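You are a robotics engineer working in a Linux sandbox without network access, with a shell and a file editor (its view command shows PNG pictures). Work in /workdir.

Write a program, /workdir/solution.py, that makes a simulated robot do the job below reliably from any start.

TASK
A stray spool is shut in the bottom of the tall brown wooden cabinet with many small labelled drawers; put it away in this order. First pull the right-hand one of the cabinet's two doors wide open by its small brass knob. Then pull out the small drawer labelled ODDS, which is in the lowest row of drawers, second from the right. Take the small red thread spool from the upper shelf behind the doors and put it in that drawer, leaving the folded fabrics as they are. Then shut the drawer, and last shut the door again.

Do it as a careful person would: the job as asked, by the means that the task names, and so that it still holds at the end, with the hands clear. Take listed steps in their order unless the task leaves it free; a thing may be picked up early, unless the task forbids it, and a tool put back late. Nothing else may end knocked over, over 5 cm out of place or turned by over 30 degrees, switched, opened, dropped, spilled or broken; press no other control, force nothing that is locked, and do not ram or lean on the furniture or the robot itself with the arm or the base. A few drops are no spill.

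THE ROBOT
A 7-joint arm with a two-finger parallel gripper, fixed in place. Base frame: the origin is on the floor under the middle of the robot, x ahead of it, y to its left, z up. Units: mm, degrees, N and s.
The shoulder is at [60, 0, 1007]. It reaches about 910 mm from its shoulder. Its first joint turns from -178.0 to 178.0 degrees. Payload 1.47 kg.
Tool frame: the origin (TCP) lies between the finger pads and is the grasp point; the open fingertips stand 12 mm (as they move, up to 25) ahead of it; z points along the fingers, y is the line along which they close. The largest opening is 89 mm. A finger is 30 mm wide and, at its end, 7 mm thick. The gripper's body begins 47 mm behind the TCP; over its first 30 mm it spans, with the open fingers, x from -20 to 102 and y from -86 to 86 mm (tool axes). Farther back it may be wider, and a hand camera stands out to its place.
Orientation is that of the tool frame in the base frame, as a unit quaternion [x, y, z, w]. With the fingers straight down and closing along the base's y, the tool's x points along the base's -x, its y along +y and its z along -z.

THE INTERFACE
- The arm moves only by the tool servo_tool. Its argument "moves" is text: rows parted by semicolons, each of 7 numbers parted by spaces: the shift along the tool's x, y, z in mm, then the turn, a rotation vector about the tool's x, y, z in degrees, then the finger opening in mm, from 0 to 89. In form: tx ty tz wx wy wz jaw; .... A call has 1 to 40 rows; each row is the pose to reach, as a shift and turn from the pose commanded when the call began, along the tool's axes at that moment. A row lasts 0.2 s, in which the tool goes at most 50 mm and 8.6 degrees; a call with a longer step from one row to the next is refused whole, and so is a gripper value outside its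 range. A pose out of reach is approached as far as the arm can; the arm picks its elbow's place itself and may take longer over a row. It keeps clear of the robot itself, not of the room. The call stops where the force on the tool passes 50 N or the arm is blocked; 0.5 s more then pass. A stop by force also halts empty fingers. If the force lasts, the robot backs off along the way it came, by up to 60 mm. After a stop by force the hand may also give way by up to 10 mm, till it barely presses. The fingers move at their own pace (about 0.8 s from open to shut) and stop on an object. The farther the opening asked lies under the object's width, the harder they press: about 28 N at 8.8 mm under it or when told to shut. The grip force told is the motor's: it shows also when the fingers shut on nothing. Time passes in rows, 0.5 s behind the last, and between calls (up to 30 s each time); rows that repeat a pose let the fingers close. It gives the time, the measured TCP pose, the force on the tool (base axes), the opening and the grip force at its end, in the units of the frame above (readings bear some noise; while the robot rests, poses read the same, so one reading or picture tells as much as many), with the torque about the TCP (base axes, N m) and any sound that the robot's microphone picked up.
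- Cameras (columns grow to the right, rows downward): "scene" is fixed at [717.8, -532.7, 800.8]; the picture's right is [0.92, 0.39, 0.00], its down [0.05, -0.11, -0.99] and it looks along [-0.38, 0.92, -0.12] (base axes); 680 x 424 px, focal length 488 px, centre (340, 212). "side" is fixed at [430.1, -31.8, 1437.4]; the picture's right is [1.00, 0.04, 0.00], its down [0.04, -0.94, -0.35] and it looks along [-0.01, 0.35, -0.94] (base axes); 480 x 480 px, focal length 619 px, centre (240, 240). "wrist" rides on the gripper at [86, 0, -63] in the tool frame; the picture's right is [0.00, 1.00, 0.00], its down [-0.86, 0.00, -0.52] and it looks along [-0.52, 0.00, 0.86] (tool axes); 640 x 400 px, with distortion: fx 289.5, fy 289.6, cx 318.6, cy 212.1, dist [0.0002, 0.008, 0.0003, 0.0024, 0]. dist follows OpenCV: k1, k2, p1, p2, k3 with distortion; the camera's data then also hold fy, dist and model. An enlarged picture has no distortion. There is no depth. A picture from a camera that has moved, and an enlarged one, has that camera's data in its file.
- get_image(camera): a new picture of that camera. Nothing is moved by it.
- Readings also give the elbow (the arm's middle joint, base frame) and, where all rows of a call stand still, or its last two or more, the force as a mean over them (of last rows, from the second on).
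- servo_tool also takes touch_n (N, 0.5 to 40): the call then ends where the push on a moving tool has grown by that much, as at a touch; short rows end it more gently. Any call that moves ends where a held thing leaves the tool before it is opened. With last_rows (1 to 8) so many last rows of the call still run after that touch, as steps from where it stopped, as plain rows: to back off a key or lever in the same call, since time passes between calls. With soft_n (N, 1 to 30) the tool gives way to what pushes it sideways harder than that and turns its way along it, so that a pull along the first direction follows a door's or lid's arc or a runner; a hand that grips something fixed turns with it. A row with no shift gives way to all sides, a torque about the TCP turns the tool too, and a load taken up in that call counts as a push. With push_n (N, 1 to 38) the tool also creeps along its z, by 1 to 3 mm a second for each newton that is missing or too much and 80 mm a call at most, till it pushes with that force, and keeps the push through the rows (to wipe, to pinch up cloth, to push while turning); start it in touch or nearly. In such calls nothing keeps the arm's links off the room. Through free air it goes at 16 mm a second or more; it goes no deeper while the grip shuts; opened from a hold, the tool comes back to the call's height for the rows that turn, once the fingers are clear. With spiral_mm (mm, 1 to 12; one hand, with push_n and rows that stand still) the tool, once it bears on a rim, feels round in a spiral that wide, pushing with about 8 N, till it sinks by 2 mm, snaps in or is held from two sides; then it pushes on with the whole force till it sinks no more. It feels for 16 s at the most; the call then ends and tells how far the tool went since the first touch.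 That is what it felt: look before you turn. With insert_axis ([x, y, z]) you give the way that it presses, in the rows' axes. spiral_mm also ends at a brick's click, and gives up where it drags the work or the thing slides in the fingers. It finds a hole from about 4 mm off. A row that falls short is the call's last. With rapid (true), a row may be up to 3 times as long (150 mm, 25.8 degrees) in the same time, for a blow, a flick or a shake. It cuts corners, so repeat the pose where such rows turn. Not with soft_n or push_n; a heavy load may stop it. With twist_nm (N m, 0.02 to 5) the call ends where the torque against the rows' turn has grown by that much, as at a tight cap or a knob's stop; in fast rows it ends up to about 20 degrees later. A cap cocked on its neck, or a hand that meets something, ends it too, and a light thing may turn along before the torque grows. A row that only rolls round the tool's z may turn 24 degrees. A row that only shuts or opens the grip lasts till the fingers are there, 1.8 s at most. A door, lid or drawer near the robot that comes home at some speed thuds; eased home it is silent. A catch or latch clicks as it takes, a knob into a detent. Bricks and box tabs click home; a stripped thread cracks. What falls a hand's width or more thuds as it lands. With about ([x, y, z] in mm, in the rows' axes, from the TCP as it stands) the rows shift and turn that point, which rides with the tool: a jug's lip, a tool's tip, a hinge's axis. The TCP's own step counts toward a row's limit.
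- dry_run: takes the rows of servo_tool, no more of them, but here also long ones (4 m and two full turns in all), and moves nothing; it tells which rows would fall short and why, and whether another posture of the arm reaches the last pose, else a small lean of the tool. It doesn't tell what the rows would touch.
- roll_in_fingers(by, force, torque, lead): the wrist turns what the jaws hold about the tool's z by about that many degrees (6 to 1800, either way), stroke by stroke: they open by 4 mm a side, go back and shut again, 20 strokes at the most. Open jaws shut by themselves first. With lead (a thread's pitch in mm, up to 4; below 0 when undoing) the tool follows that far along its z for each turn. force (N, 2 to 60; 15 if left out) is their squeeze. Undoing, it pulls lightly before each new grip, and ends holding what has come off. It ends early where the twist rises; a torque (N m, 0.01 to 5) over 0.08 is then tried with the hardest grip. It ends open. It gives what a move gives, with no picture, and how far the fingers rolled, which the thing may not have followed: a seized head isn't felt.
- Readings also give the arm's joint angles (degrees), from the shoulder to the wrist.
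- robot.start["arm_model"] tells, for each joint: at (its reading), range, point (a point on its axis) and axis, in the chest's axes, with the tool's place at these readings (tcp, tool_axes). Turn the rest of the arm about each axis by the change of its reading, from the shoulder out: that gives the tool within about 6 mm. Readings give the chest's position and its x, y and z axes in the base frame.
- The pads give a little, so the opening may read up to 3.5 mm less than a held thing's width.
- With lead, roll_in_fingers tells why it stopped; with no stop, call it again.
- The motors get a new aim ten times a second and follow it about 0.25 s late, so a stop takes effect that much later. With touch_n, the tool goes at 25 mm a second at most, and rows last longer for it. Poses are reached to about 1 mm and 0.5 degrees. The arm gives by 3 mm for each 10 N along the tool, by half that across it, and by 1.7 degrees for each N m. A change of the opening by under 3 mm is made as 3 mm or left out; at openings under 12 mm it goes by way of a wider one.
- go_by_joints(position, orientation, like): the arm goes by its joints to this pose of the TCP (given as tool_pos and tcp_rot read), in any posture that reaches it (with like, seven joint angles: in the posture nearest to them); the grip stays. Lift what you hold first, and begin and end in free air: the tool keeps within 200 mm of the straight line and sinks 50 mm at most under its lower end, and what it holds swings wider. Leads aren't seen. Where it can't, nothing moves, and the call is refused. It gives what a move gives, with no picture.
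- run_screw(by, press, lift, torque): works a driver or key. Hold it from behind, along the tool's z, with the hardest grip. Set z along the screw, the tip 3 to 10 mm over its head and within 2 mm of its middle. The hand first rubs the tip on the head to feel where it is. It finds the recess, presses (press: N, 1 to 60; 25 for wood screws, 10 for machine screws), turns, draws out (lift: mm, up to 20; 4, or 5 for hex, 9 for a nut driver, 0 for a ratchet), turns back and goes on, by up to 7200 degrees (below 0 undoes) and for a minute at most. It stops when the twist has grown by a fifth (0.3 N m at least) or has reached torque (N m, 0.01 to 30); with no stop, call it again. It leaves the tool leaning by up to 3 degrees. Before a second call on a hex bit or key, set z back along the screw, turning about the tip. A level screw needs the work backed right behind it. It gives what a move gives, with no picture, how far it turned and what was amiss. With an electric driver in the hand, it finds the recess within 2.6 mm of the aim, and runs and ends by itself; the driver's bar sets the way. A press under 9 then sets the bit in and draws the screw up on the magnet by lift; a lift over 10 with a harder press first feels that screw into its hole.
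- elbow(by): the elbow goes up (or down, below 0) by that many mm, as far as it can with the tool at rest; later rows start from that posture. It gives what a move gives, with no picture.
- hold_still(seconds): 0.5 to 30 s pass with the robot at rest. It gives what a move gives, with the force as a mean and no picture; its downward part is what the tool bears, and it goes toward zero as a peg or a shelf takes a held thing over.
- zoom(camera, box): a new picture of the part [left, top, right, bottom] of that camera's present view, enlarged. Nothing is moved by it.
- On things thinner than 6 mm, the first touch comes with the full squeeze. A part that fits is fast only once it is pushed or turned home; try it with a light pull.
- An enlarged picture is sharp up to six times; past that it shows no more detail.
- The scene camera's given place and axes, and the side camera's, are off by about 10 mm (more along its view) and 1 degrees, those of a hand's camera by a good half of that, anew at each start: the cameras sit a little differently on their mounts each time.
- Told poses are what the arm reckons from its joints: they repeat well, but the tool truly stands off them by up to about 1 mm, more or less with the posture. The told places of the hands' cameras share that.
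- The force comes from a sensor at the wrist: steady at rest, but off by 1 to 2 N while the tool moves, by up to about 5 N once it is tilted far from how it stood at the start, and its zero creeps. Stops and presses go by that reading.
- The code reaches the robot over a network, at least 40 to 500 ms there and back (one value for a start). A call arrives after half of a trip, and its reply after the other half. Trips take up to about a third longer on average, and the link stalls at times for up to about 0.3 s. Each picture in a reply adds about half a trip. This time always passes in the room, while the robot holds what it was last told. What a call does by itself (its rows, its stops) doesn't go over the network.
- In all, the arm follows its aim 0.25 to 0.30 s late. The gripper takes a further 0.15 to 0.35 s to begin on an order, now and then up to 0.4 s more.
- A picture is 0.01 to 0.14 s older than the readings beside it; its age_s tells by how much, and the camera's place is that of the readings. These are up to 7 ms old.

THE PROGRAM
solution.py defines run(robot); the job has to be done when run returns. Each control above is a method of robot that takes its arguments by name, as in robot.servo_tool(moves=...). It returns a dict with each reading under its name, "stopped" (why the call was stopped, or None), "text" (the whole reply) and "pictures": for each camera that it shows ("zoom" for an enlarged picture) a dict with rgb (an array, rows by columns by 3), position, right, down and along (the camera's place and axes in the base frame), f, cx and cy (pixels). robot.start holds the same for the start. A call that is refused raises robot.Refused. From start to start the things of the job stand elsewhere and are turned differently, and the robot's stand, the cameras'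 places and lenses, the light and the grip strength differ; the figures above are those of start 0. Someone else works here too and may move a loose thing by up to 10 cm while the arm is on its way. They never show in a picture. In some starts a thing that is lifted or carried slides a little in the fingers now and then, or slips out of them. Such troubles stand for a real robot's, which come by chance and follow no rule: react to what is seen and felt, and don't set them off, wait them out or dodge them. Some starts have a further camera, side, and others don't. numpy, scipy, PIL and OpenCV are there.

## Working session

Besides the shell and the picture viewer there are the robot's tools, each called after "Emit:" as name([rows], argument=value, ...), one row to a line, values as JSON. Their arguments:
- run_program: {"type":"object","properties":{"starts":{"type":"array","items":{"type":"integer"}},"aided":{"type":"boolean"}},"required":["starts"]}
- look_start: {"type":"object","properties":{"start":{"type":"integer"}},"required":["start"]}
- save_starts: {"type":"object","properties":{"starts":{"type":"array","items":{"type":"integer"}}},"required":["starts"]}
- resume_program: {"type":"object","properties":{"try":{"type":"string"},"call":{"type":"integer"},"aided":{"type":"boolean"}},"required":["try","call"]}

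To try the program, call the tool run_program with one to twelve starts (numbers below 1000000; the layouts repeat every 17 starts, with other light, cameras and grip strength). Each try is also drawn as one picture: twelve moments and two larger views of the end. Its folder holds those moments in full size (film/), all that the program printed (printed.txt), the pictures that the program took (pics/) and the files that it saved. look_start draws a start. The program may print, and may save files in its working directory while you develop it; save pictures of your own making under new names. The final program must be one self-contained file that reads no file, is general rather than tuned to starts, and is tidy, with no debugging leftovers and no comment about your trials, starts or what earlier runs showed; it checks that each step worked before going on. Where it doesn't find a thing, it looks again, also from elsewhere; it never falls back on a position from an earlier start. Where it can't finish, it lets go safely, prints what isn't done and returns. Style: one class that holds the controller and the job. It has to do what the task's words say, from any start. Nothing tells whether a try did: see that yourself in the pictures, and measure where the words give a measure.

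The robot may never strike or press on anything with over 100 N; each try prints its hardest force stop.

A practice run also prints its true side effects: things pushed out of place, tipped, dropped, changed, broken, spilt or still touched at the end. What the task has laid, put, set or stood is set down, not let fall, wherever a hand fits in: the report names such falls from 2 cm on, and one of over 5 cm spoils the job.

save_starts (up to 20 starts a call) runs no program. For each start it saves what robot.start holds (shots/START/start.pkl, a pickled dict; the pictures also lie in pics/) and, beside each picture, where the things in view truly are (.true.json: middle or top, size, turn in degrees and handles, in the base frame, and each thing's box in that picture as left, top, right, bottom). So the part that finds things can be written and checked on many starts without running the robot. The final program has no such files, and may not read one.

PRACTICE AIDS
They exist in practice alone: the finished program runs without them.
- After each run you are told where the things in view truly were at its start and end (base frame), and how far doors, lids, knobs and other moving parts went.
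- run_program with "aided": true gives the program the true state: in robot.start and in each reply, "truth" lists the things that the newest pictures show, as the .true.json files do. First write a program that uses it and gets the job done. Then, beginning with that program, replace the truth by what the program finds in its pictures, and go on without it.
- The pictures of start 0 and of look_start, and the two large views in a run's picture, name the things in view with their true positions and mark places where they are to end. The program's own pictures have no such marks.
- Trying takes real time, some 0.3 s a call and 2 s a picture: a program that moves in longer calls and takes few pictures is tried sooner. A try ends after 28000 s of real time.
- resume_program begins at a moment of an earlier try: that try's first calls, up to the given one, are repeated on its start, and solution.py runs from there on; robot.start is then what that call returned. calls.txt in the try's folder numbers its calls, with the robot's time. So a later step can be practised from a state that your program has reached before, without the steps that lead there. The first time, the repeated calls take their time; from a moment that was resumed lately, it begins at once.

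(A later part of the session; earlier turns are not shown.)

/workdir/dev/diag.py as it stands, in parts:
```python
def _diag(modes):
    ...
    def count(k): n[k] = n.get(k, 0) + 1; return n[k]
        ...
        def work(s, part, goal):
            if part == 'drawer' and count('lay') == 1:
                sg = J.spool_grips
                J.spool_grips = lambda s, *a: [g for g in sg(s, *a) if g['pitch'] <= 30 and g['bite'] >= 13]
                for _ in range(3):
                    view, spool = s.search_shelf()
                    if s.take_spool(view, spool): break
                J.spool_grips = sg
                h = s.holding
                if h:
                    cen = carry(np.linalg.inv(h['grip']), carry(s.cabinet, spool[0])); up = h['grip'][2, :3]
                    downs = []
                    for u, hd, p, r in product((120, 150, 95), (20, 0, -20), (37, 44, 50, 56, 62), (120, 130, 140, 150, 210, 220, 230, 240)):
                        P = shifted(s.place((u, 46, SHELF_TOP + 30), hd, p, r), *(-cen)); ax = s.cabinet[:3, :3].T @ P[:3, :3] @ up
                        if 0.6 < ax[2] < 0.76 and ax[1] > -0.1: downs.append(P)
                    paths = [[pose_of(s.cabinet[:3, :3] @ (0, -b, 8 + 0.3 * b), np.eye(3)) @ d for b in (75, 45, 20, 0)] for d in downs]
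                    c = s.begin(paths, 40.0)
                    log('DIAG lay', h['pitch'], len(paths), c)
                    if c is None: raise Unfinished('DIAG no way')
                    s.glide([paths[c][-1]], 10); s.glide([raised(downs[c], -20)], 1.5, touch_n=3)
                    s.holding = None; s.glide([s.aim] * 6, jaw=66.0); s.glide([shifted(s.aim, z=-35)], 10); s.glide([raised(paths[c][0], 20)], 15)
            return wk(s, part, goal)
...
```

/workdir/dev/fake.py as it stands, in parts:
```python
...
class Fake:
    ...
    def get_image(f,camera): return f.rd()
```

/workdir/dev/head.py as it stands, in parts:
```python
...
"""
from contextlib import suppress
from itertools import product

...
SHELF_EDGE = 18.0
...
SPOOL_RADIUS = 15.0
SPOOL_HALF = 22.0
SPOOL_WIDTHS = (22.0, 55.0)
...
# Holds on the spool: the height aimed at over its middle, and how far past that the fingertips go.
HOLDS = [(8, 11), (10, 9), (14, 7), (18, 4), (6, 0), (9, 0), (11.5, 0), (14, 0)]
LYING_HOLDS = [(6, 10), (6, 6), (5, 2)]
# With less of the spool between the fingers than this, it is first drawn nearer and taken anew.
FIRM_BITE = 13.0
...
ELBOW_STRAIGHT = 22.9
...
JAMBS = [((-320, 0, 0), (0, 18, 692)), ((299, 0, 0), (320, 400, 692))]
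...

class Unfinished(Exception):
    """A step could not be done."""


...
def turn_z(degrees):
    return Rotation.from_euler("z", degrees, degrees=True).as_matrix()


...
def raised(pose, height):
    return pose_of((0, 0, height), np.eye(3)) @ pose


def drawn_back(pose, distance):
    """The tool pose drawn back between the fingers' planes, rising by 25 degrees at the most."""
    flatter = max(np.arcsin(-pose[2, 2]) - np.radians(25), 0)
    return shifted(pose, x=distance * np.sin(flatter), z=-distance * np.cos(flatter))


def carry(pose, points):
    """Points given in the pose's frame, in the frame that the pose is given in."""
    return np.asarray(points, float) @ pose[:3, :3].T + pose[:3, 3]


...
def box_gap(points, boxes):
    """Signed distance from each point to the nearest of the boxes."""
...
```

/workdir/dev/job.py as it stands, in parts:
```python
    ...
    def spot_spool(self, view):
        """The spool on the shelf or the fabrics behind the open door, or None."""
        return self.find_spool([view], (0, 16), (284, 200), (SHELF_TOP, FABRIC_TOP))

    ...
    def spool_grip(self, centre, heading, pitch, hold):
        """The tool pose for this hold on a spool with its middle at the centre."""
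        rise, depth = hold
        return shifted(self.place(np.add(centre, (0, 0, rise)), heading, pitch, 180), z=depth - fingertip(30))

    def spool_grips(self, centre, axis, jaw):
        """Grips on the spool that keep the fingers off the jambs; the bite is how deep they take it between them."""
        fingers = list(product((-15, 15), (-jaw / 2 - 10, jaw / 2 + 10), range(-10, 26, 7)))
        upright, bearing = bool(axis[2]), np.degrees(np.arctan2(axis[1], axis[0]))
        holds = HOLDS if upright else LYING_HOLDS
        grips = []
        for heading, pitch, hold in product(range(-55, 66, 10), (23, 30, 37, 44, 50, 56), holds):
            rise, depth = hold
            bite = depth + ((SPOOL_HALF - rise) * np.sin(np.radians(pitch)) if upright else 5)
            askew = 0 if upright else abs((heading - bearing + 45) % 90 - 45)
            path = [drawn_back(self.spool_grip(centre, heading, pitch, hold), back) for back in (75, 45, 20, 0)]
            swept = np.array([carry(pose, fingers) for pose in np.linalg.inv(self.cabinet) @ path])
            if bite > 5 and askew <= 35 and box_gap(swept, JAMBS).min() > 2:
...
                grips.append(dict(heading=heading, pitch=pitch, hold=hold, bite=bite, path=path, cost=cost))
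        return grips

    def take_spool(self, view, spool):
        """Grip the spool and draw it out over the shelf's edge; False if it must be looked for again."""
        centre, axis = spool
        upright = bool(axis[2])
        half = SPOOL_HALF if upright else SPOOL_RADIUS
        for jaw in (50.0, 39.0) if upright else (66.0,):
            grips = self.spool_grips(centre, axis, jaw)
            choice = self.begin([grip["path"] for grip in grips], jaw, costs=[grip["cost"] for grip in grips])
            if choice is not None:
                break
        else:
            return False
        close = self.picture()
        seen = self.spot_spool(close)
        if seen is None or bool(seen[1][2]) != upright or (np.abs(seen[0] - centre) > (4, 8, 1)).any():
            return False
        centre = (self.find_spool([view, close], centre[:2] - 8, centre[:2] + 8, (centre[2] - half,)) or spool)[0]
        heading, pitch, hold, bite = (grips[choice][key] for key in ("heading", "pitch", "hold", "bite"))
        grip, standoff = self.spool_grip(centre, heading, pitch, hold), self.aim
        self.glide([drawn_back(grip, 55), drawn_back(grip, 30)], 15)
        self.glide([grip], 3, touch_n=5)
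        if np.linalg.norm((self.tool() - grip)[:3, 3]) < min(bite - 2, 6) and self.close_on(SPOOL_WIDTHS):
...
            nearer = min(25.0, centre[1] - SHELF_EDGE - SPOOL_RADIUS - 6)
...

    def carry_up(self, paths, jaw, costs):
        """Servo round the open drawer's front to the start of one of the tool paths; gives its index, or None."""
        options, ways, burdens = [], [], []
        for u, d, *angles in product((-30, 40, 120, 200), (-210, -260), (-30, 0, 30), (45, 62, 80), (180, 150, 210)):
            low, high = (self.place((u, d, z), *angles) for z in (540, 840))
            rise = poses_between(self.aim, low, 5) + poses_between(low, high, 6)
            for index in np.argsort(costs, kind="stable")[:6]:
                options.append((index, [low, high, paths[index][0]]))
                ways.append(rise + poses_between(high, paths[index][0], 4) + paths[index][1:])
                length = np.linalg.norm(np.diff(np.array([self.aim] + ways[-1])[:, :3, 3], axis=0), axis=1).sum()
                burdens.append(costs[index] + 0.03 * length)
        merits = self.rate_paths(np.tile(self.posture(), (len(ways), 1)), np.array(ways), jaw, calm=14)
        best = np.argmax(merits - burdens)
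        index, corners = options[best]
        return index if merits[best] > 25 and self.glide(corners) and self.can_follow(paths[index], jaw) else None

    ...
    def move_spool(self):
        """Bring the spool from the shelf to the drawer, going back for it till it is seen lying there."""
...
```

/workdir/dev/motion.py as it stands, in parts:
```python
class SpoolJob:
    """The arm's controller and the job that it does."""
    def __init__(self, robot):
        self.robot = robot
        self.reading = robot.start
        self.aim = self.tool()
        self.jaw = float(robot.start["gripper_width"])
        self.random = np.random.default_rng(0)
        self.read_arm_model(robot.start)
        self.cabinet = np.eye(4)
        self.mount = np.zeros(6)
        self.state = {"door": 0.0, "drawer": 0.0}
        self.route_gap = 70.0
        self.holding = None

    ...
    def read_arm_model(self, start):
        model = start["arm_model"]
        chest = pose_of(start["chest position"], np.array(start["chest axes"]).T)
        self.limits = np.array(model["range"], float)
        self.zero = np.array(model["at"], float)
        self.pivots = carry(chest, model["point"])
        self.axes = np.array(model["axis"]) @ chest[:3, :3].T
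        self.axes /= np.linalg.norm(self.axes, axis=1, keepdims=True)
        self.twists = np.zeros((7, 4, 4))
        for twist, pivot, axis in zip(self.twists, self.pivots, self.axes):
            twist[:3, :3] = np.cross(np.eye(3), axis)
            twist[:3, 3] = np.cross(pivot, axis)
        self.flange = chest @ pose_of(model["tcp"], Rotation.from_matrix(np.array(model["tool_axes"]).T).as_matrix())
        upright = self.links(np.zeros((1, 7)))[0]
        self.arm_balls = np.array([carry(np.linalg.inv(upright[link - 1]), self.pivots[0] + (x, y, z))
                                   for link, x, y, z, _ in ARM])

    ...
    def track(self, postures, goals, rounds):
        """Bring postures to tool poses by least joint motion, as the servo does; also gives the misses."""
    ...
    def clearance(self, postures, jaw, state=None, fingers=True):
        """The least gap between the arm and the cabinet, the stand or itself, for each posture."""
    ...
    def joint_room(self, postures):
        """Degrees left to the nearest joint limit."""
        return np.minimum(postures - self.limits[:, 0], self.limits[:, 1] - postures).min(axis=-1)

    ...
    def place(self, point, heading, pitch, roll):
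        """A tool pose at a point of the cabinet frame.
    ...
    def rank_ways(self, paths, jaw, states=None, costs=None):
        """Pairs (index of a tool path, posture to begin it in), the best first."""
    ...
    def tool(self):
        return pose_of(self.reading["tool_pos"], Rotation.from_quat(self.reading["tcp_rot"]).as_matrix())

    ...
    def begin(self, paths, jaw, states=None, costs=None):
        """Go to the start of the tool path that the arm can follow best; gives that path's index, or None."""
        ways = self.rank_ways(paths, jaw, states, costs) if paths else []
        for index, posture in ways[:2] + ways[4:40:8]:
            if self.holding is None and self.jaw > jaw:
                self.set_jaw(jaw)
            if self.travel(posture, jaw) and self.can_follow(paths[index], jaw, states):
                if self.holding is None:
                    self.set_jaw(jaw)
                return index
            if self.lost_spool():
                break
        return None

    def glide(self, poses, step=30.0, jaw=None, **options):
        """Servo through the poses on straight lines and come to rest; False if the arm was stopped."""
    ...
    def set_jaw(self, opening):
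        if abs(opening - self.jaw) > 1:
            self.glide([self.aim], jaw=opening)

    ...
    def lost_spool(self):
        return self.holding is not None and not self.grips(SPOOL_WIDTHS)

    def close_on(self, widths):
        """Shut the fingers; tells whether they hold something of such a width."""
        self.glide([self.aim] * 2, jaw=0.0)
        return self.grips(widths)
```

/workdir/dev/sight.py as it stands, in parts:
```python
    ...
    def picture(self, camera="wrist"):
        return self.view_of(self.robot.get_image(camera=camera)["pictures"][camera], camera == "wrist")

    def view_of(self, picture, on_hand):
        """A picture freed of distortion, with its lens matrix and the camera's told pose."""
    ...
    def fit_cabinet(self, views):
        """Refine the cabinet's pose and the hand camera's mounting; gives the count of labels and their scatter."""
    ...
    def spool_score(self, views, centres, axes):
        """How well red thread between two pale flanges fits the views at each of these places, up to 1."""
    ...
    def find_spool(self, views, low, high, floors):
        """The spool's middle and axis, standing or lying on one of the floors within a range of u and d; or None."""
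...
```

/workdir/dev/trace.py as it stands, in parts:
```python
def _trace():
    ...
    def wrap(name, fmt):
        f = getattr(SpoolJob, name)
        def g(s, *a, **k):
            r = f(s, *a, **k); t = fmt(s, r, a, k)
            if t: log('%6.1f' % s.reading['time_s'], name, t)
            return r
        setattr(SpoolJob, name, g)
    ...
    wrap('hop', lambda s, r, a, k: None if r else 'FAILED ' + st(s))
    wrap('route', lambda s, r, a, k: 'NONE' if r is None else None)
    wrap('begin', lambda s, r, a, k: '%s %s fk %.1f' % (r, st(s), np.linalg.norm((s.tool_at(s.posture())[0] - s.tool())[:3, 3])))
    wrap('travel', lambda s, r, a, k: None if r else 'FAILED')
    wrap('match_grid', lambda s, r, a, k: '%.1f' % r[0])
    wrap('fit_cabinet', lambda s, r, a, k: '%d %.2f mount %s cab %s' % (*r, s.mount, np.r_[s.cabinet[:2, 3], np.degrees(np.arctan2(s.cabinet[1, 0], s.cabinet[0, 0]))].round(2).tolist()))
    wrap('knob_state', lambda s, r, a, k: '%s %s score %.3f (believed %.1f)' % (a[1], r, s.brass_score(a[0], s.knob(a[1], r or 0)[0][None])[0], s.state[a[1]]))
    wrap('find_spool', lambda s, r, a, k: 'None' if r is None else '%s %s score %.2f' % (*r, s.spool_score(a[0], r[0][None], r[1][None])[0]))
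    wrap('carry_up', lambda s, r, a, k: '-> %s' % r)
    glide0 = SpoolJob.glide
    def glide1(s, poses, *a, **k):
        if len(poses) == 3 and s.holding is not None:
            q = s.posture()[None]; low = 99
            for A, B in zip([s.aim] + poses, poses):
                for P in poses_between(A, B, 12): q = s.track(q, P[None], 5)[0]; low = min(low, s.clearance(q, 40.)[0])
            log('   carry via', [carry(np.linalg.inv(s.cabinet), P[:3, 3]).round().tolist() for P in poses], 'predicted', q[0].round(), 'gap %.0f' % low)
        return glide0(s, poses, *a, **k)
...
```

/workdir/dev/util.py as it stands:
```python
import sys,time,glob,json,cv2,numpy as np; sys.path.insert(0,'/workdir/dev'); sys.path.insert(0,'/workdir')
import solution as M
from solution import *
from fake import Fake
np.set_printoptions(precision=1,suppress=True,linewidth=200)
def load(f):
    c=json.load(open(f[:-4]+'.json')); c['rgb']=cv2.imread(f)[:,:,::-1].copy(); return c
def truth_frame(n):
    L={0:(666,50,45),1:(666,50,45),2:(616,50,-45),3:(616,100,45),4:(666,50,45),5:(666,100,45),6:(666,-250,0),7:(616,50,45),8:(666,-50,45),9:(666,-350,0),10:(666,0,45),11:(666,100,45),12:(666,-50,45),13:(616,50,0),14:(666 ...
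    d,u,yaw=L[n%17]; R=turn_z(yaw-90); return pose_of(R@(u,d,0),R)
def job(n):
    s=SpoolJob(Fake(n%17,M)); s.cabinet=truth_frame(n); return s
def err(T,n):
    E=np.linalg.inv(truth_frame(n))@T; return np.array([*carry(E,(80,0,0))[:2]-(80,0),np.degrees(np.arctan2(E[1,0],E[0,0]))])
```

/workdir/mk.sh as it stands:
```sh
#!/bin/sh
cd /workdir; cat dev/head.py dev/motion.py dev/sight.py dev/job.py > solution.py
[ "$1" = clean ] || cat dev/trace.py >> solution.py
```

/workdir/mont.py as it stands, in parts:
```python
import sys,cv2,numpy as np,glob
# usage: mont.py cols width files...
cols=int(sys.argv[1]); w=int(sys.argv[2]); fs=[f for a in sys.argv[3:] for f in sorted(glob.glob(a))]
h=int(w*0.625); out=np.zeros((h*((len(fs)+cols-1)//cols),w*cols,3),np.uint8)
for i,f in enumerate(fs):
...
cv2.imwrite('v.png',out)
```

View /workdir/runs/025_start205/film.png

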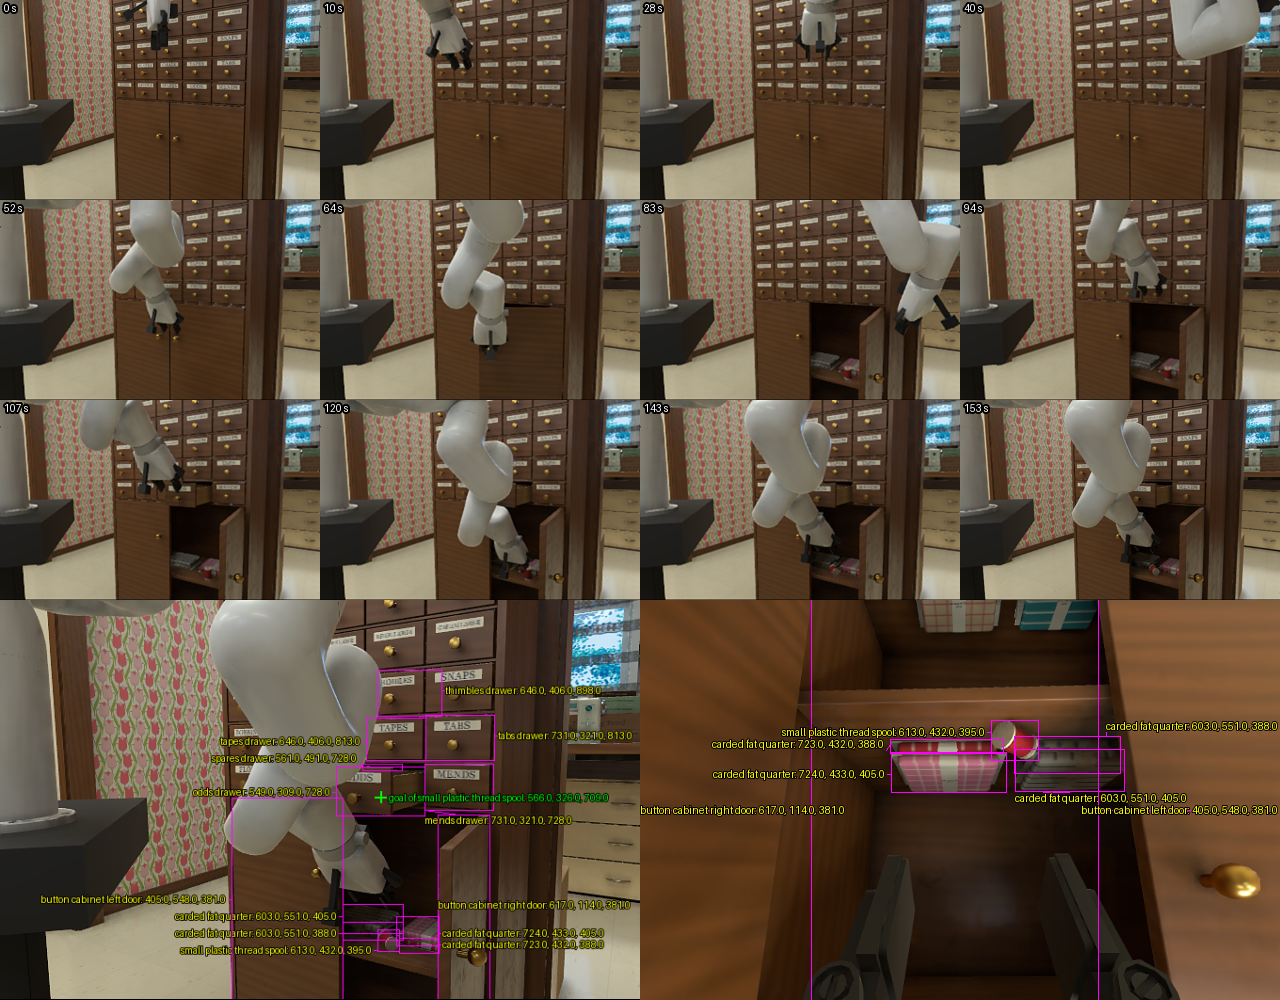

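```bash
cd /workdir && python mont.py 2 640 runs/025_start205/pics/{092,097,108,122}_wrist.png; ls runs/025_start205/pics | head -8; ls runs/025_start205/film
```

```text
000_scene.json
000_scene.png
000_side.json
000_side.png
000_wrist.json
000_wrist.png
007_wrist.json
007_wrist.png
00_0s.png
01_10s.png
02_28s.png
03_40s.png
04_52s.png
05_64s.png
06_83s.png
07_94s.png
08_107s.png
09_120s.png
10_143s.png
11_153s.png
```

View /workdir/v.png

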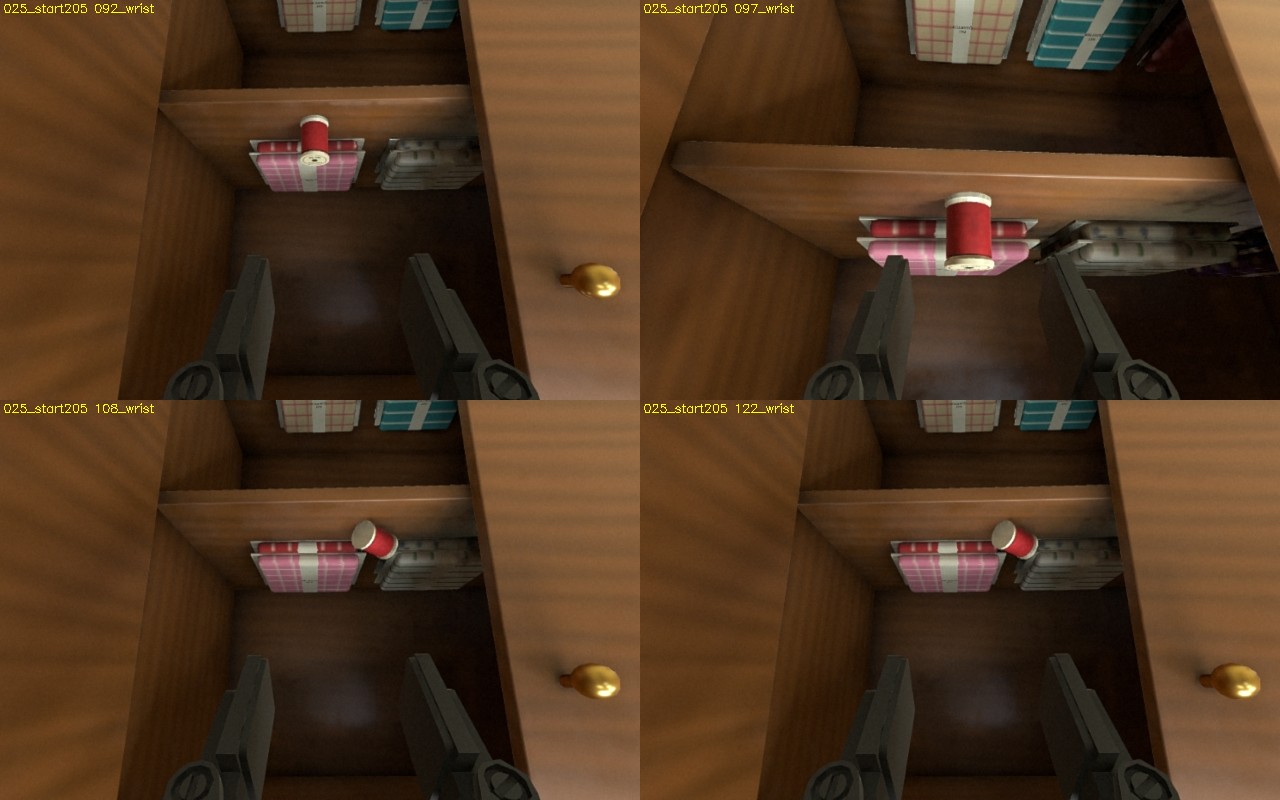

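```bash
cd /workdir && cp solution.py dev/clean_025.py && cat > solution.py <<'EOF'
def run(robot):
    s = robot.start
    print('pos', s['tool_pos'], 'w', s['gripper_width'], 'F', s['ft_force'], 'stopped', s.get('stopped'), [l for l in s['text'].split('\n') if 'heard' in l or 'sound' in l])
    r = robot.get_image(camera='wrist')
    print([(t['name'], t.get('middle')) for t in r.get('truth', []) if 'spool' in t['name'] and 'drawer' not in t['name']])
EOF
```

```text
(no output)
```

Emit:
resume_program(try="025_start205", call=78, aided=true)

```text
start 205: the program ran to its end; ended at 124 s after 1 calls; force stops 0; side effects: spool red is still touched; picture: runs/026_start205/film.png
truly, at the start (base frame, mm): button cabinet right door middle [618.0, 335.0, 381.0], turned to 0.0 degrees (shut 0.0, open 100.0); odds drawer middle [646.0, 406.0, 728.0], slid to 0.0 (shut 0.0, open 144.0); thimbles drawer middle [646.0, 406.0, 898.0], slid to 0.0 (shut 0.0, open 144.0); beige large button drawer middle [646.0, 406.0, 983.0], slid to 0.0 (shut 0.0, open 144.0); tapes drawer middle [646.0, 406.0, 813.0], slid to 0.0 (shut 0.0, open 144.0); black large button drawer middle [561.0, 491.0, 898.0], slid to 0.0 (shut 0.0, open 144.0); brown large button drawer middle [561.0, 491.0, 983.0], slid to 0.0 (shut 0.0, open 144.0); chalk drawer middle [561.0, 491.0, 813.0], slid to 0.0 (shut 0.0, open 144.0); snaps drawer middle [731.0, 321.0, 898.0], slid to 0.0 (shut 0.0, open 144.0); cream large button drawer middle [731.0, 321.0, 983.0], slid to 0.0 (shut 0.0, open 144.0); tabs drawer middle [731.0, 321.0, 813.0], slid to 0.0 (shut 0.0, open 144.0); green large button drawer middle [646.0, 406.0, 1068.0], slid to 0.0 (shut 0.0, open 144.0);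 yellow large button drawer middle [561.0, 491.0, 1068.0], slid to 0.0 (shut 0.0, open 144.0); spares drawer middle [561.0, 491.0, 728.0], slid to 0.0 (shut 0.0, open 144.0); grey large button drawer middle [476.0, 576.0, 898.0], slid to 0.0 (shut 0.0, open 144.0); teal large button drawer middle [731.0, 321.0, 1068.0], slid to 0.0 (shut 0.0, open 144.0)
truly, at the end (base frame, mm): button cabinet right door middle [617.0, 114.0, 381.0], turned to 95.7 degrees (shut 0.0, open 100.0); odds drawer middle [549.0, 309.0, 728.0], slid to 138.0 (shut 0.0, open 144.0); small plastic thread spool middle [620.0, 393.0, 404.0], turned -49.0 degrees; inside of the odds drawer top [566.0, 326.0, 709.0], turned -45.0 degrees; carded fat quarter middle [723.0, 431.0, 405.0], turned -45.0 degrees; carded fat quarter middle [723.0, 431.0, 388.0], turned -45.0 degrees; carded fat quarter middle [603.0, 551.0, 405.0], turned -45.0 degrees; carded fat quarter middle [603.0, 551.0, 388.0], turned -45.0 degrees; button cabinet left door middle [405.0, 548.0, 381.0], turned to 0.0 degrees (shut 0.0, open 100.0); mends drawer middle [731.0, 321.0, 728.0], slid to 0.0 (shut 0.0, open 144.0); spares drawer middle [561.0, 491.0, 728.0], slid to 0.0 (shut 0.0, open 144.0); carded fat quarter middle [711.0, 443.0, 105.0], turned -45.0 degrees; carded fat quarter middle [483.0, 671.0, 405.0], turned -45.0 degrees; carded fat quarter middle [483.0, 671.0, 388.0], turned -45.0 degrees; tapes drawer middle [646.0, 406.0, 813.0], slid to 0.0 (shut 0.0, open 144.0); tabs drawer middle [731.0, 321.0, 813.0], slid to 0.0 (shut 0.0, open 144.0)
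truly, parts that move: button cabinet right door turns from 0 (shut) to 100 (open) degrees: 0 at the start, 0 to 95.8 on the way, 95.7 at the end; odds drawer slides from 0 (shut) to 144 (open) mm: 0 at the start, 0 to 138 on the way, 138 at the end; thimbles drawer slides from 0 (shut) to 144 (open) mm: 0 at the start, 0 to 0 on the way, 0 at the end; beige large button drawer slides from 0 (shut) to 144 (open) mm: 0 at the start, 0 to 0 on the way, 0 at the end; tapes drawer slides from 0 (shut) to 144 (open) mm: 0 at the start, 0 to 0 on the way, 0 at the end; black large button drawer slides from 0 (shut) to 144 (open) mm: 0 at the start, 0 to 0 on the way, 0 at the end; brown large button drawer slides from 0 (shut) to 144 (open) mm: 0 at the start, 0 to 0 on the way, 0 at the end; chalk drawer slides from 0 (shut) to 144 (open) mm: 0 at the start, 0 to 0 on the way, 0 at the end
pos [627.6, 343.9, 438.1] w 50.3 F [0.0, -0.9, 2.4] stopped None []
[('small plastic thread spool', None)]
```

```bash
cd /workdir && cp dev/clean_025.py solution.py; for r in 012_start11 016_start15 018_start10 019_start104; do echo == $r; grep -E "find_spool|take_spool" runs/$r/log.txt | cut -c1-90 | head -6; done; ls runs/018_start*/pics | head -40 | tr '\n' ' '
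```

```text
== 012_start11
  70.2 find_spool [129.4  43.  402. ] [0. 0. 1.] score 0.81
  75.4 find_spool [ 77.6  53.4 402. ] [0. 0. 1.] score 0.75
  75.4 take_spool -> False
  79.4 find_spool [ 78.  54. 402.] [0. 0. 1.] score 0.84
  84.9 find_spool [ 78.   53.6 402. ] [0. 0. 1.] score 0.93
  84.9 find_spool [ 78.   53.6 402. ] [0. 0. 1.] score 0.88
== 016_start15
 103.9 find_spool [147.   55.4 402. ] [0. 0. 1.] score 0.90
 111.0 find_spool [147.4  53.6 402. ] [0. 0. 1.] score 0.93
 111.0 find_spool [147.   54.8 402. ] [0. 0. 1.] score 0.90
 123.0 take_spool -> False
 128.1 find_spool [ 91.  78. 402.] [0. 0. 1.] score 0.89
 146.6 find_spool [ 91.   78.6 402. ] [0. 0. 1.] score 0.93
== 018_start10
 107.3 find_spool [115.6  61.  402. ] [0. 0. 1.] score 0.89
 115.2 find_spool [115.  60. 402.] [0. 0. 1.] score 0.94
 115.2 find_spool [115.2  60.4 402. ] [0. 0. 1.] score 0.90
 127.3 take_spool -> False
 133.9 find_spool [ 47.   71.4 402. ] [0. 0. 1.] score 0.92
 151.1 find_spool [ 47.4  68.6 402. ] [0. 0. 1.] score 0.81
== 019_start104
 100.7 find_spool [111.4  49.4 402. ] [0. 0. 1.] score 0.86
 119.7 find_spool [ 19.6  61.2 402. ] [0. 0. 1.] score 0.94
 119.7 take_spool -> False
 126.5 find_spool [ 20.4  60.  402. ] [0. 0. 1.] score 0.88
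 142.4 find_spool [ 19.4  58.2 402. ] [0. 0. 1.] score 0.83
 142.4 find_spool [ 19.8  59.  402. ] [0. 0. 1.] score 0.82
runs/018_start10/pics: 000_scene.json 000_scene.png 000_side.json 000_side.png 000_wrist.json 000_wrist.png 008_wrist.json 008_wrist.png 017_wrist.json 017_wrist.png 026_wrist.json 026_wrist.png 046_wrist.json 046_wrist.png 061_wrist.json 061_wrist.png 077_wrist.json 077_wrist.png 088_wrist.json 088_wrist.png 094_wrist.json 094_wrist.png 101_wrist.json 101_wrist.png 114_wrist.json 114_wrist.png 130_wrist.json 130_wrist.png 136_wrist.json 136_wrist.png 138_wrist.json 138_wrist.png 147_wrist.json 147_wrist.png 154_wrist.json 154_wrist.png 160_wrist.json 160_wrist.png 162_wrist.json 
```

```bash
cd /workdir && python - <<'EOF'
def edit(p, pairs):
    s = open(p).read()
    for a, b in pairs:
        assert s.count(a) == 1, (p, a)
        s = s.replace(a, b)
    open(p, 'w').write(s)
s = open('dev/job.py').read()
a = s.index("    def spool_grips("); b = s.index("    def carry_up(")
new = '''    def spool_grips(self, centre, axis, jaw):
        """Grips on the spool that keep the fingers off the jambs; the bite is how deep they take it between them.

        A lying spool may also be pinched at the end that points to the hand, at an offset from its middle.
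        """
        fingers = list(product((-15, 15), (-jaw / 2 - 10, jaw / 2 + 10), range(-10, 26, 7)))
        upright, bearing = bool(axis[2]), np.degrees(np.arctan2(axis[1], axis[0]))
        holds, ends = (HOLDS, (0,)) if upright else (LYING_HOLDS, (0, -14, 14))
        grips = []
        for heading, pitch, hold, end in product(range(-55, 66, 10), (23, 30, 37, 44, 50, 56), holds, ends):
            (rise, depth), offset = hold, end * axis
            bite = depth + ((SPOOL_HALF - rise) * np.sin(np.radians(pitch)) if upright else 2 if end else 5)
            askew = 0 if upright else abs((heading - bearing + 45) % 90 - 45)
            if bite <= 5 or askew > 35 or (end and offset @ turn_z(heading)[:, 1] > -10):
                continue
            path = [drawn_back(self.spool_grip(centre + offset, heading, pitch, hold), back) for back in (75, 45, 20, 0)]
            swept = np.array([carry(pose, fingers) for pose in np.linalg.inv(self.cabinet) @ path])
            if box_gap(swept, JAMBS).min() > 2:
                cost = 0.6 * max(48 - pitch, 0) + 0.1 * abs(heading) + 4 * max(18 - bite, 0) + 1.5 * askew
                grips.append(dict(heading=heading, pitch=pitch, hold=hold, offset=offset, bite=bite, path=path, cost=cost))
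        return grips

    def close_in(self, grip, centre, axis):
        """Near the grip in steps too short to tip the spool, and only while it is seen in its place."""
        places = centre + np.array(list(product(range(-4, 5, 2), range(-8, 9, 2), (0,))))
        for back in (56, 45, 34, 23, 12):
            if not self.glide([drawn_back(grip, back)], 5, touch_n=5):
                return False
            if self.spool_score([self.picture()], places, np.tile(axis, (len(places), 1))).max() < 0.45:
                return False
        self.glide([grip], 3, touch_n=5)
        return True

    def take_spool(self, view, spool):
        """Grip the spool and draw it out over the shelf's edge; False if it must be looked for again."""
        centre, axis = spool
        upright = bool(axis[2])
        for jaw in (50.0, 39.0) if upright else (66.0,):
            grips = self.spool_grips(centre, axis, jaw)
            choice = self.begin([grip["path"] for grip in grips], jaw, costs=[grip["cost"] for grip in grips])
            if choice is not None:
                break
        else:
            return False
        close = self.picture()
        seen = self.spot_spool(close)
        if seen is None or bool(seen[1][2]) != upright or (np.abs(seen[0] - centre) > (4, 8, 1)).any():
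            return False
        floor = centre[2] - (SPOOL_HALF if upright else SPOOL_RADIUS)
        centre, axis = self.find_spool([view, close], centre[:2] - 8, centre[:2] + 8, (floor,)) or spool
        heading, pitch, hold, offset, bite = (grips[choice][key] for key in ("heading", "pitch", "hold", "offset", "bite"))
        grip, standoff = self.spool_grip(centre + offset, heading, pitch, hold), self.aim
        arrived = self.close_in(grip, centre, axis) and np.linalg.norm((self.tool() - grip)[:3, 3]) < min(bite - 2, 6)
        if arrived and self.close_on(SPOOL_WIDTHS):
            self.holding = {"grip": self.aim, "pitch": pitch, "hold": hold, "upright": upright}
            nearer = min(25.0, (centre + offset)[1] - SHELF_EDGE - SPOOL_RADIUS - 6)
            if bite < FIRM_BITE and nearer > 6:
                grip = self.spool_grip(centre + offset + turn_z(heading) @ (0, -nearer, 0), heading, pitch, hold)
                self.glide([raised(self.aim, 4), raised(grip, 4)], 4)
                self.glide([raised(grip, -5)], 1, touch_n=3)
            else:
                if self.glide([raised(drawn_back(self.aim, 6), 7)], 5):
                    self.glide([standoff], 15)
                if not self.lost_spool():
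                    return True
            self.holding = None
        self.set_jaw(jaw)
        self.glide([standoff], 15)
        return False

'''
old = s[a:b]
new = new.replace("        self.set_jaw(jaw)\n        self.glide([standoff], 15)\n        return False", "        if self.jaw < jaw:\n            self.glide([self.aim] * 4, jaw=jaw)\n        self.glide([standoff], 15)\n        return False")
open('dev/job.py','w').write(s[:a]+new+s[b:])
t = open('dev/trace.py').read()
t = t.replace("    wrap('carry_up',", """    wrap('spool_score', lambda s, r, a, k: 'WATCH %.2f at %s' % (r.max(), a[1][r.argmax()] - a[1].mean(axis=0)) if len(r) == 45 and len(a[0]) == 1 and np.ptp(a[1][:, 1]) == 16 else None)
    wrap('carry_up',""")
open('dev/trace.py','w').write(t)
EOF
./mk.sh clean; awk 'length>120{print FILENAME":"FNR": "length": "$0}' solution.py
cat > dev/t_lie2.py <<'EOF'
exec(open('/workdir/dev/util.py').read())
from multiprocessing import Pool
def one(a):
    n,u,d,b=a
    s=job(n); s.state={'door':96.,'drawer':138.}
    axis=np.array([np.cos(np.radians(b)),np.sin(np.radians(b)),0]); W=s.spool_grips(np.array([u,d,395.]),axis,66.)
    w=W and s.rank_ways([g['path'] for g in W],66.,costs=[g['cost'] for g in W])
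    if not w: return '%s none'%(a,)
    g=W[w[0][0]]; return '%s h%d p%d %s off %s bite %.0f'%(a,g['heading'],g['pitch'],g['hold'],g['offset'],g['bite'])
if __name__=='__main__':
    with Pool(2) as P: print('\n'.join(P.map(one,[(1,78,73,b) for b in (0,25,47,70,90,115,135,160)]+[(1,120,60,b) for b in (0,45,90,135)]+[(5,120,55,b) for b in (0,45,90,135)])))
EOF
OMP_NUM_THREADS=1 python dev/t_lie2.py
```

```text
solution.py:858: 121:             path = [drawn_back(self.spool_grip(centre + offset, heading, pitch, hold), back) for back in (75, 45, 20, 0)]
solution.py:862: 123:                 grips.append(dict(heading=heading, pitch=pitch, hold=hold, offset=offset, bite=bite, path=path, cost=cost))
solution.py:893: 123:         heading, pitch, hold, offset, bite = (grips[choice][key] for key in ("heading", "pitch", "hold", "offset", "bite"))
(1, 78, 73, 0) none
(1, 78, 73, 25) none
(1, 78, 73, 47) none
(1, 78, 73, 70) h15 p30 (6, 10) off [ -4.8 -13.2  -0. ] bite 12
(1, 78, 73, 90) h15 p37 (6, 6) off [ -0. -14.  -0.] bite 8
(1, 78, 73, 115) h15 p50 (6, 6) off [  5.9 -12.7  -0. ] bite 8
(1, 78, 73, 135) h15 p37 (6, 6) off [ 9.9 -9.9 -0. ] bite 8
(1, 78, 73, 160) none
(1, 120, 60, 0) h-5 p23 (6, 6) off [0. 0. 0.] bite 11
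(1, 120, 60, 45) h-15 p30 (6, 10) off [-9.9 -9.9 -0. ] bite 12
(1, 120, 60, 90) h5 p37 (6, 10) off [ -0. -14.  -0.] bite 12
(1, 120, 60, 135) h15 p37 (6, 6) off [ 9.9 -9.9 -0. ] bite 8
(5, 120, 55, 0) none
(5, 120, 55, 45) h-15 p30 (6, 10) off [-9.9 -9.9 -0. ] bite 12
(5, 120, 55, 90) h-5 p30 (6, 10) off [ -0. -14.  -0.] bite 12
(5, 120, 55, 135) h-25 p56 (5, 2) off [-0.  0.  0.] bite 7
```

```bash
cd /workdir && python - <<'EOF'
def edit(p, pairs):
    s = open(p).read()
    for a, b in pairs:
        assert s.count(a) == 1, (p, a)
        s = s.replace(a, b)
    open(p, 'w').write(s)
edit('dev/job.py', [
("    def spool_grips(self, centre, axis, jaw):", "    def spool_grips(self, centre, axis, jaw, ends):"),
("        A lying spool may also be pinched at the end that points to the hand, at an offset from its middle.\n",
 "        The ends are offsets from its middle along its axis, to pinch a lying spool where it points to the hand.\n"),
("        holds, ends = (HOLDS, (0,)) if upright else (LYING_HOLDS, (0, -14, 14))\n", "        holds = HOLDS if upright else LYING_HOLDS\n"),
("""            path = [drawn_back(self.spool_grip(centre + offset, heading, pitch, hold), back) for back in (75, 45, 20, 0)]
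""", """            grip = self.spool_grip(centre + offset, heading, pitch, hold)
            path = [drawn_back(grip, back) for back in (75, 45, 20, 0)]
"""),
("""                grips.append(dict(heading=heading, pitch=pitch, hold=hold, offset=offset, bite=bite, path=path, cost=cost))
""", """                grips.append(Grip(heading, pitch, hold, offset, bite, path, cost))
"""),
("""        for jaw in (50.0, 39.0) if upright else (66.0,):
            grips = self.spool_grips(centre, axis, jaw)
            choice = self.begin([grip["path"] for grip in grips], jaw, costs=[grip["cost"] for grip in grips])
""", """        for jaw, ends in STANDING_PINCHES if upright else LYING_PINCHES:
            grips = self.spool_grips(centre, axis, jaw, ends)
            choice = self.begin([grip.path for grip in grips], jaw, costs=[grip.cost for grip in grips])
"""),
("""        heading, pitch, hold, offset, bite = (grips[choice][key] for key in ("heading", "pitch", "hold", "offset", "bite"))
""", """        heading, pitch, hold, offset, bite, _, _ = grips[choice]
"""),
("holds = HOLDS if upright", "holds = STANDING_HOLDS if upright"),
])
edit('dev/head.py', [
("from contextlib import suppress\n", "from collections import namedtuple\nfrom contextlib import suppress\n"),
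("\nHOLDS = [", "\nSTANDING_HOLDS = ["),
("# With less of the spool", """# The finger openings to approach with, in turn, each with the offsets along the spool to aim at.
STANDING_PINCHES = [(50.0, [0]), (39.0, [0])]
LYING_PINCHES = [(66.0, [0]), (54.0, [-14, 14]), (46.0, [-16, 16])]
# With less of the spool"""),
("\n\nclass Unfinished", "\nGrip = namedtuple(\"Grip\", \"heading pitch hold offset bite path cost\")\n\n\nclass Unfinished"),
])
s=open('dev/t_lie2.py').read()
a=s.index("    axis=np"); b=s.index("if __name__")
s=s[:a]+'''    axis=np.array([np.cos(np.radians(b)),np.sin(np.radians(b)),0])
    for jaw,ends in LYING_PINCHES:
        W=s.spool_grips(np.array([u,d,395.]),axis,jaw,ends)
        w=W and s.rank_ways([g.path for g in W],jaw,costs=[g.cost for g in W])
        if w: g=W[w[0][0]]; return '%s jaw %d h%d p%d %s off %s bite %.0f'%(a,jaw,g.heading,g.pitch,g.hold,g.offset,g.bite)
    return '%s none'%(a,)
'''+s[b:]
open('dev/t_lie2.py','w').write(s)
d=open('dev/diag.py').read().replace("g['pitch'] <= 30 and g['bite'] >= 13","g.pitch <= 30 and g.bite >= 13"); open('dev/diag.py','w').write(d)
EOF
./mk.sh clean; awk 'length>120{print FILENAME":"FNR": "length": "$0}' solution.py; OMP_NUM_THREADS=1 python dev/t_lie2.py
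```

```text
(1, 78, 73, 0) none
(1, 78, 73, 25) none
(1, 78, 73, 47) none
(1, 78, 73, 70) jaw 54 h15 p30 (6, 6) off [ -4.8 -13.2  -0. ] bite 8
(1, 78, 73, 90) jaw 54 h5 p30 (6, 6) off [ -0. -14.  -0.] bite 8
(1, 78, 73, 115) jaw 54 h15 p50 (6, 6) off [  5.9 -12.7  -0. ] bite 8
(1, 78, 73, 135) jaw 54 h15 p37 (6, 6) off [ 9.9 -9.9 -0. ] bite 8
(1, 78, 73, 160) none
(1, 120, 60, 0) jaw 66 h-5 p30 (6, 6) off [0. 0. 0.] bite 11
(1, 120, 60, 45) jaw 66 h-15 p30 (6, 6) off [0. 0. 0.] bite 11
(1, 120, 60, 90) jaw 66 h-5 p30 (6, 6) off [0. 0. 0.] bite 11
(1, 120, 60, 135) jaw 66 h-15 p30 (6, 6) off [-0.  0.  0.] bite 11
(5, 120, 55, 0) jaw 66 h-5 p30 (5, 2) off [0. 0. 0.] bite 7
(5, 120, 55, 45) jaw 66 h-25 p56 (5, 2) off [0. 0. 0.] bite 7
(5, 120, 55, 90) jaw 66 h-5 p30 (5, 2) off [0. 0. 0.] bite 7
(5, 120, 55, 135) jaw 66 h-25 p56 (5, 2) off [-0.  0.  0.] bite 7
```

```bash
cd /workdir && ls runs | tail -4 && md5sum solution.py dev/clean_025.py; sed -n '/def spool_grips/,/def carry_up/p' dev/job.py
```

```text
025_start213
025_start214
025_start215
026_start205
7a7bafa5954a1b8da4a3920bd9874030  solution.py
4ce01b50d8ab77da58e8a5739ea154ed  dev/clean_025.py
    def spool_grips(self, centre, axis, jaw, ends):
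        """Grips on the spool that keep the fingers off the jambs; the bite is how deep they take it between them.

        The ends are offsets from its middle along its axis, to pinch a lying spool where it points to the hand.
        """
        fingers = list(product((-15, 15), (-jaw / 2 - 10, jaw / 2 + 10), range(-10, 26, 7)))
        upright, bearing = bool(axis[2]), np.degrees(np.arctan2(axis[1], axis[0]))
        holds = STANDING_HOLDS if upright else LYING_HOLDS
        grips = []
        for heading, pitch, hold, end in product(range(-55, 66, 10), (23, 30, 37, 44, 50, 56), holds, ends):
            (rise, depth), offset = hold, end * axis
            bite = depth + ((SPOOL_HALF - rise) * np.sin(np.radians(pitch)) if upright else 2 if end else 5)
            askew = 0 if upright else abs((heading - bearing + 45) % 90 - 45)
            if bite <= 5 or askew > 35 or (end and offset @ turn_z(heading)[:, 1] > -10):
                continue
            grip = self.spool_grip(centre + offset, heading, pitch, hold)
            path = [drawn_back(grip, back) for back in (75, 45, 20, 0)]
            swept = np.array([carry(pose, fingers) for pose in np.linalg.inv(self.cabinet) @ path])
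            if box_gap(swept, JAMBS).min() > 2:
                cost = 0.6 * max(48 - pitch, 0) + 0.1 * abs(heading) + 4 * max(18 - bite, 0) + 1.5 * askew
                grips.append(Grip(heading, pitch, hold, offset, bite, path, cost))
        return grips

    def close_in(self, grip, centre, axis):
        """Near the grip in steps too short to tip the spool, and only while it is seen in its place."""
        places = centre + np.array(list(product(range(-4, 5, 2), range(-8, 9, 2), (0,))))
        for back in (56, 45, 34, 23, 12):
            if not self.glide([drawn_back(grip, back)], 5, touch_n=5):
                return False
            if self.spool_score([self.picture()], places, np.tile(axis, (len(places), 1))).max() < 0.45:
                return False
        self.glide([grip], 3, touch_n=5)
        return True

    def take_spool(self, view, spool):
        """Grip the spool and draw it out over the shelf's edge; False if it must be looked for again."""
        centre, axis = spool
        upright = bool(axis[2])
        for jaw, ends in STANDING_PINCHES if upright else LYING_PINCHES:
            grips = self.spool_grips(centre, axis, jaw, ends)
            choice = self.begin([grip.path for grip in grips], jaw, costs=[grip.cost for grip in grips])
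            if choice is not None:
                break
        else:
            return False
        close = self.picture()
        seen = self.spot_spool(close)
        if seen is None or bool(seen[1][2]) != upright or (np.abs(seen[0] - centre) > (4, 8, 1)).any():
            return False
        floor = centre[2] - (SPOOL_HALF if upright else SPOOL_RADIUS)
        centre, axis = self.find_spool([view, close], centre[:2] - 8, centre[:2] + 8, (floor,)) or spool
        heading, pitch, hold, offset, bite, _, _ = grips[choice]
        grip, standoff = self.spool_grip(centre + offset, heading, pitch, hold), self.aim
        arrived = self.close_in(grip, centre, axis) and np.linalg.norm((self.tool() - grip)[:3, 3]) < min(bite - 2, 6)
        if arrived and self.close_on(SPOOL_WIDTHS):
            self.holding = {"grip": self.aim, "pitch": pitch, "hold": hold, "upright": upright}
            nearer = min(25.0, (centre + offset)[1] - SHELF_EDGE - SPOOL_RADIUS - 6)
            if bite < FIRM_BITE and nearer > 6:
                grip = self.spool_grip(centre + offset + turn_z(heading) @ (0, -nearer, 0), heading, pitch, hold)
                self.glide([raised(self.aim, 4), raised(grip, 4)], 4)
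                self.glide([raised(grip, -5)], 1, touch_n=3)
            else:
                if self.glide([raised(drawn_back(self.aim, 6), 7)], 5):
                    self.glide([standoff], 15)
                if not self.lost_spool():
                    return True
            self.holding = None
        if self.jaw < jaw:
            self.glide([self.aim] * 4, jaw=jaw)
        self.glide([standoff], 15)
        return False

    def carry_up(self, paths, jaw, costs):
```

```bash
cd /workdir && cat > dev/t_lie3.py <<'EOF'
exec(open('/workdir/dev/util.py').read())
s=job(1); s.state={'door':96.,'drawer':138.}
b=47; axis=np.array([np.cos(np.radians(b)),np.sin(np.radians(b)),0]); c=np.array([78,73,395.])
rg=np.random.default_rng(0)
for jaw,ends in LYING_PINCHES:
    W=s.spool_grips(c,axis,jaw,ends); print('jaw',jaw,len(W),sorted({g.heading for g in W}))
    if jaw>60: continue
    for g in W:
        if g.heading<-15: continue
        seeds=rg.uniform((-10,60,-50,40,-170,-60,-170),(80,110,50,90,170,90,170),(120,7))
        q,m=s.track(seeds,np.tile(g.path[-1],(120,1,1)),50)
        mid=s.limits.mean(axis=1); q=(q-mid+180)%360+mid-180
        ok=(m<1.5)&(s.joint_room(q)>0.5)&(q[:,3]>ELBOW_STRAIGHT+2)
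        print('  h%d p%d %s bite %.0f miss %.1f ok %d'%(g.heading,g.pitch,g.hold,g.bite,m.min(),ok.sum()),'gap %.0f'%s.clearance(q[ok],jaw,fingers=False).max() if ok.any() else '')
EOF
OMP_NUM_THREADS=1 python dev/t_lie3.py
```

```text
jaw 66.0 163 [-55, -45, -35, -15, 15, 25, 35, 45, 55, 65]
jaw 54.0 30 [-55, -45, -15]
  h-15 p23 (6, 10) bite 12 miss 0.0 ok 0 
  h-15 p23 (6, 6) bite 8 miss 0.0 ok 19 gap -10
  h-15 p30 (6, 10) bite 12 miss 0.0 ok 22 gap -3
  h-15 p30 (6, 6) bite 8 miss 0.0 ok 30 gap -7
  h-15 p37 (6, 10) bite 12 miss 1.8 ok 0 
  h-15 p37 (6, 6) bite 8 miss 0.0 ok 19 gap -3
  h-15 p44 (6, 10) bite 12 miss 3.6 ok 0 
  h-15 p44 (6, 6) bite 8 miss 0.0 ok 0 
  h-15 p50 (6, 10) bite 12 miss 0.0 ok 0 
  h-15 p50 (6, 6) bite 8 miss 0.0 ok 0 
  h-15 p56 (6, 10) bite 12 miss 0.0 ok 13 gap -2
  h-15 p56 (6, 6) bite 8 miss 0.0 ok 46 gap -2
jaw 46.0 34 [-55, -25, -15]
  h-15 p23 (6, 10) bite 12 miss 0.0 ok 13 gap -8
  h-15 p23 (6, 6) bite 8 miss 0.0 ok 24 gap -12
  h-15 p30 (6, 10) bite 12 miss 0.0 ok 17 gap -5
  h-15 p30 (6, 6) bite 8 miss 0.0 ok 37 gap -8
  h-15 p37 (6, 10) bite 12 miss 0.2 ok 0 
  h-15 p37 (6, 6) bite 8 miss 0.0 ok 33 gap -4
  h-15 p44 (6, 10) bite 12 miss 1.6 ok 0 
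  h-15 p44 (6, 6) bite 8 miss 0.0 ok 0 
  h-15 p50 (6, 10) bite 12 miss 0.0 ok 0 
  h-15 p50 (6, 6) bite 8 miss 0.0 ok 4 gap -4
  h-15 p56 (6, 10) bite 12 miss 0.0 ok 14 gap -3
  h-15 p56 (6, 6) bite 8 miss 0.0 ok 56 gap -3
```

```bash
cd /workdir && python - <<'EOF'
p='dev/job.py'; s=open(p).read()
a='''            if bite <= 5 or askew > 35 or (end and offset @ turn_z(heading)[:, 1] > -10):
                continue
'''
b='''            in_line = offset @ turn_z(heading)[:, 1] < -0.7 * abs(end) if end else askew <= 35
            if bite <= 5 or not in_line:
                continue
'''
assert s.count(a)==1; open(p,'w').write(s.replace(a,b))
EOF
./mk.sh clean; OMP_NUM_THREADS=1 python dev/t_lie2.py | head -8
cat > dev/t_mount.py <<'EOF'
exec(open('/workdir/dev/util.py').read())
s=job(1); V=[s.view_of(load('/workdir/runs/025_start205/pics/%s_wrist.png'%k),True) for k in ('007','015','026')]
s.fit_cabinet(V[:1]); s.fit_cabinet(V); print(s.fit_cabinet(V), file=sys.stderr)
print('''
def run(robot):
    s = SpoolJob(robot); s.cabinet = np.array(%s); s.mount = np.array(%s); s.state = {'door': 96., 'drawer': 138.}; s.route_gap = 35.
    try: s.move_spool(); print('moved')
    except Unfinished as e: print('unfinished', e)
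''' % (s.cabinet.tolist(), s.mount.tolist()))
EOF
OMP_NUM_THREADS=1 python dev/t_mount.py > dev/resume205.py; ./mk.sh; cat dev/resume205.py >> solution.py; python - <<'EOF'
import re
s=open('/workdir/solution.py').read()
s=s.replace('self.read_arm_model(robot.start)','self.read_arm_model(_MODEL)')
import pickle
st=pickle.load(open('/workdir/shots/1/start.pkl','rb'))
import numpy as np, json
m={k:st[k] for k in ('arm_model','chest position','chest axes')}
s+='\n_MODEL = '+json.dumps(m, default=lambda o: np.asarray(o).tolist())+'\n'
open('/workdir/solution.py','w').write(s)
EOF
python -c "import ast;ast.parse(open('/workdir/solution.py').read())"
```

```text
(1, 78, 73, 0) none
(1, 78, 73, 25) none
(1, 78, 73, 47) none
(1, 78, 73, 70) jaw 54 h15 p30 (6, 6) off [ -4.8 -13.2  -0. ] bite 8
(1, 78, 73, 90) jaw 54 h5 p30 (6, 6) off [ -0. -14.  -0.] bite 8
(1, 78, 73, 115) jaw 54 h15 p50 (6, 6) off [  5.9 -12.7  -0. ] bite 8
(1, 78, 73, 135) jaw 54 h5 p30 (6, 6) off [ 9.9 -9.9 -0. ] bite 8
(1, 78, 73, 160) none(20, np.float64(0.5974414609404235))
```

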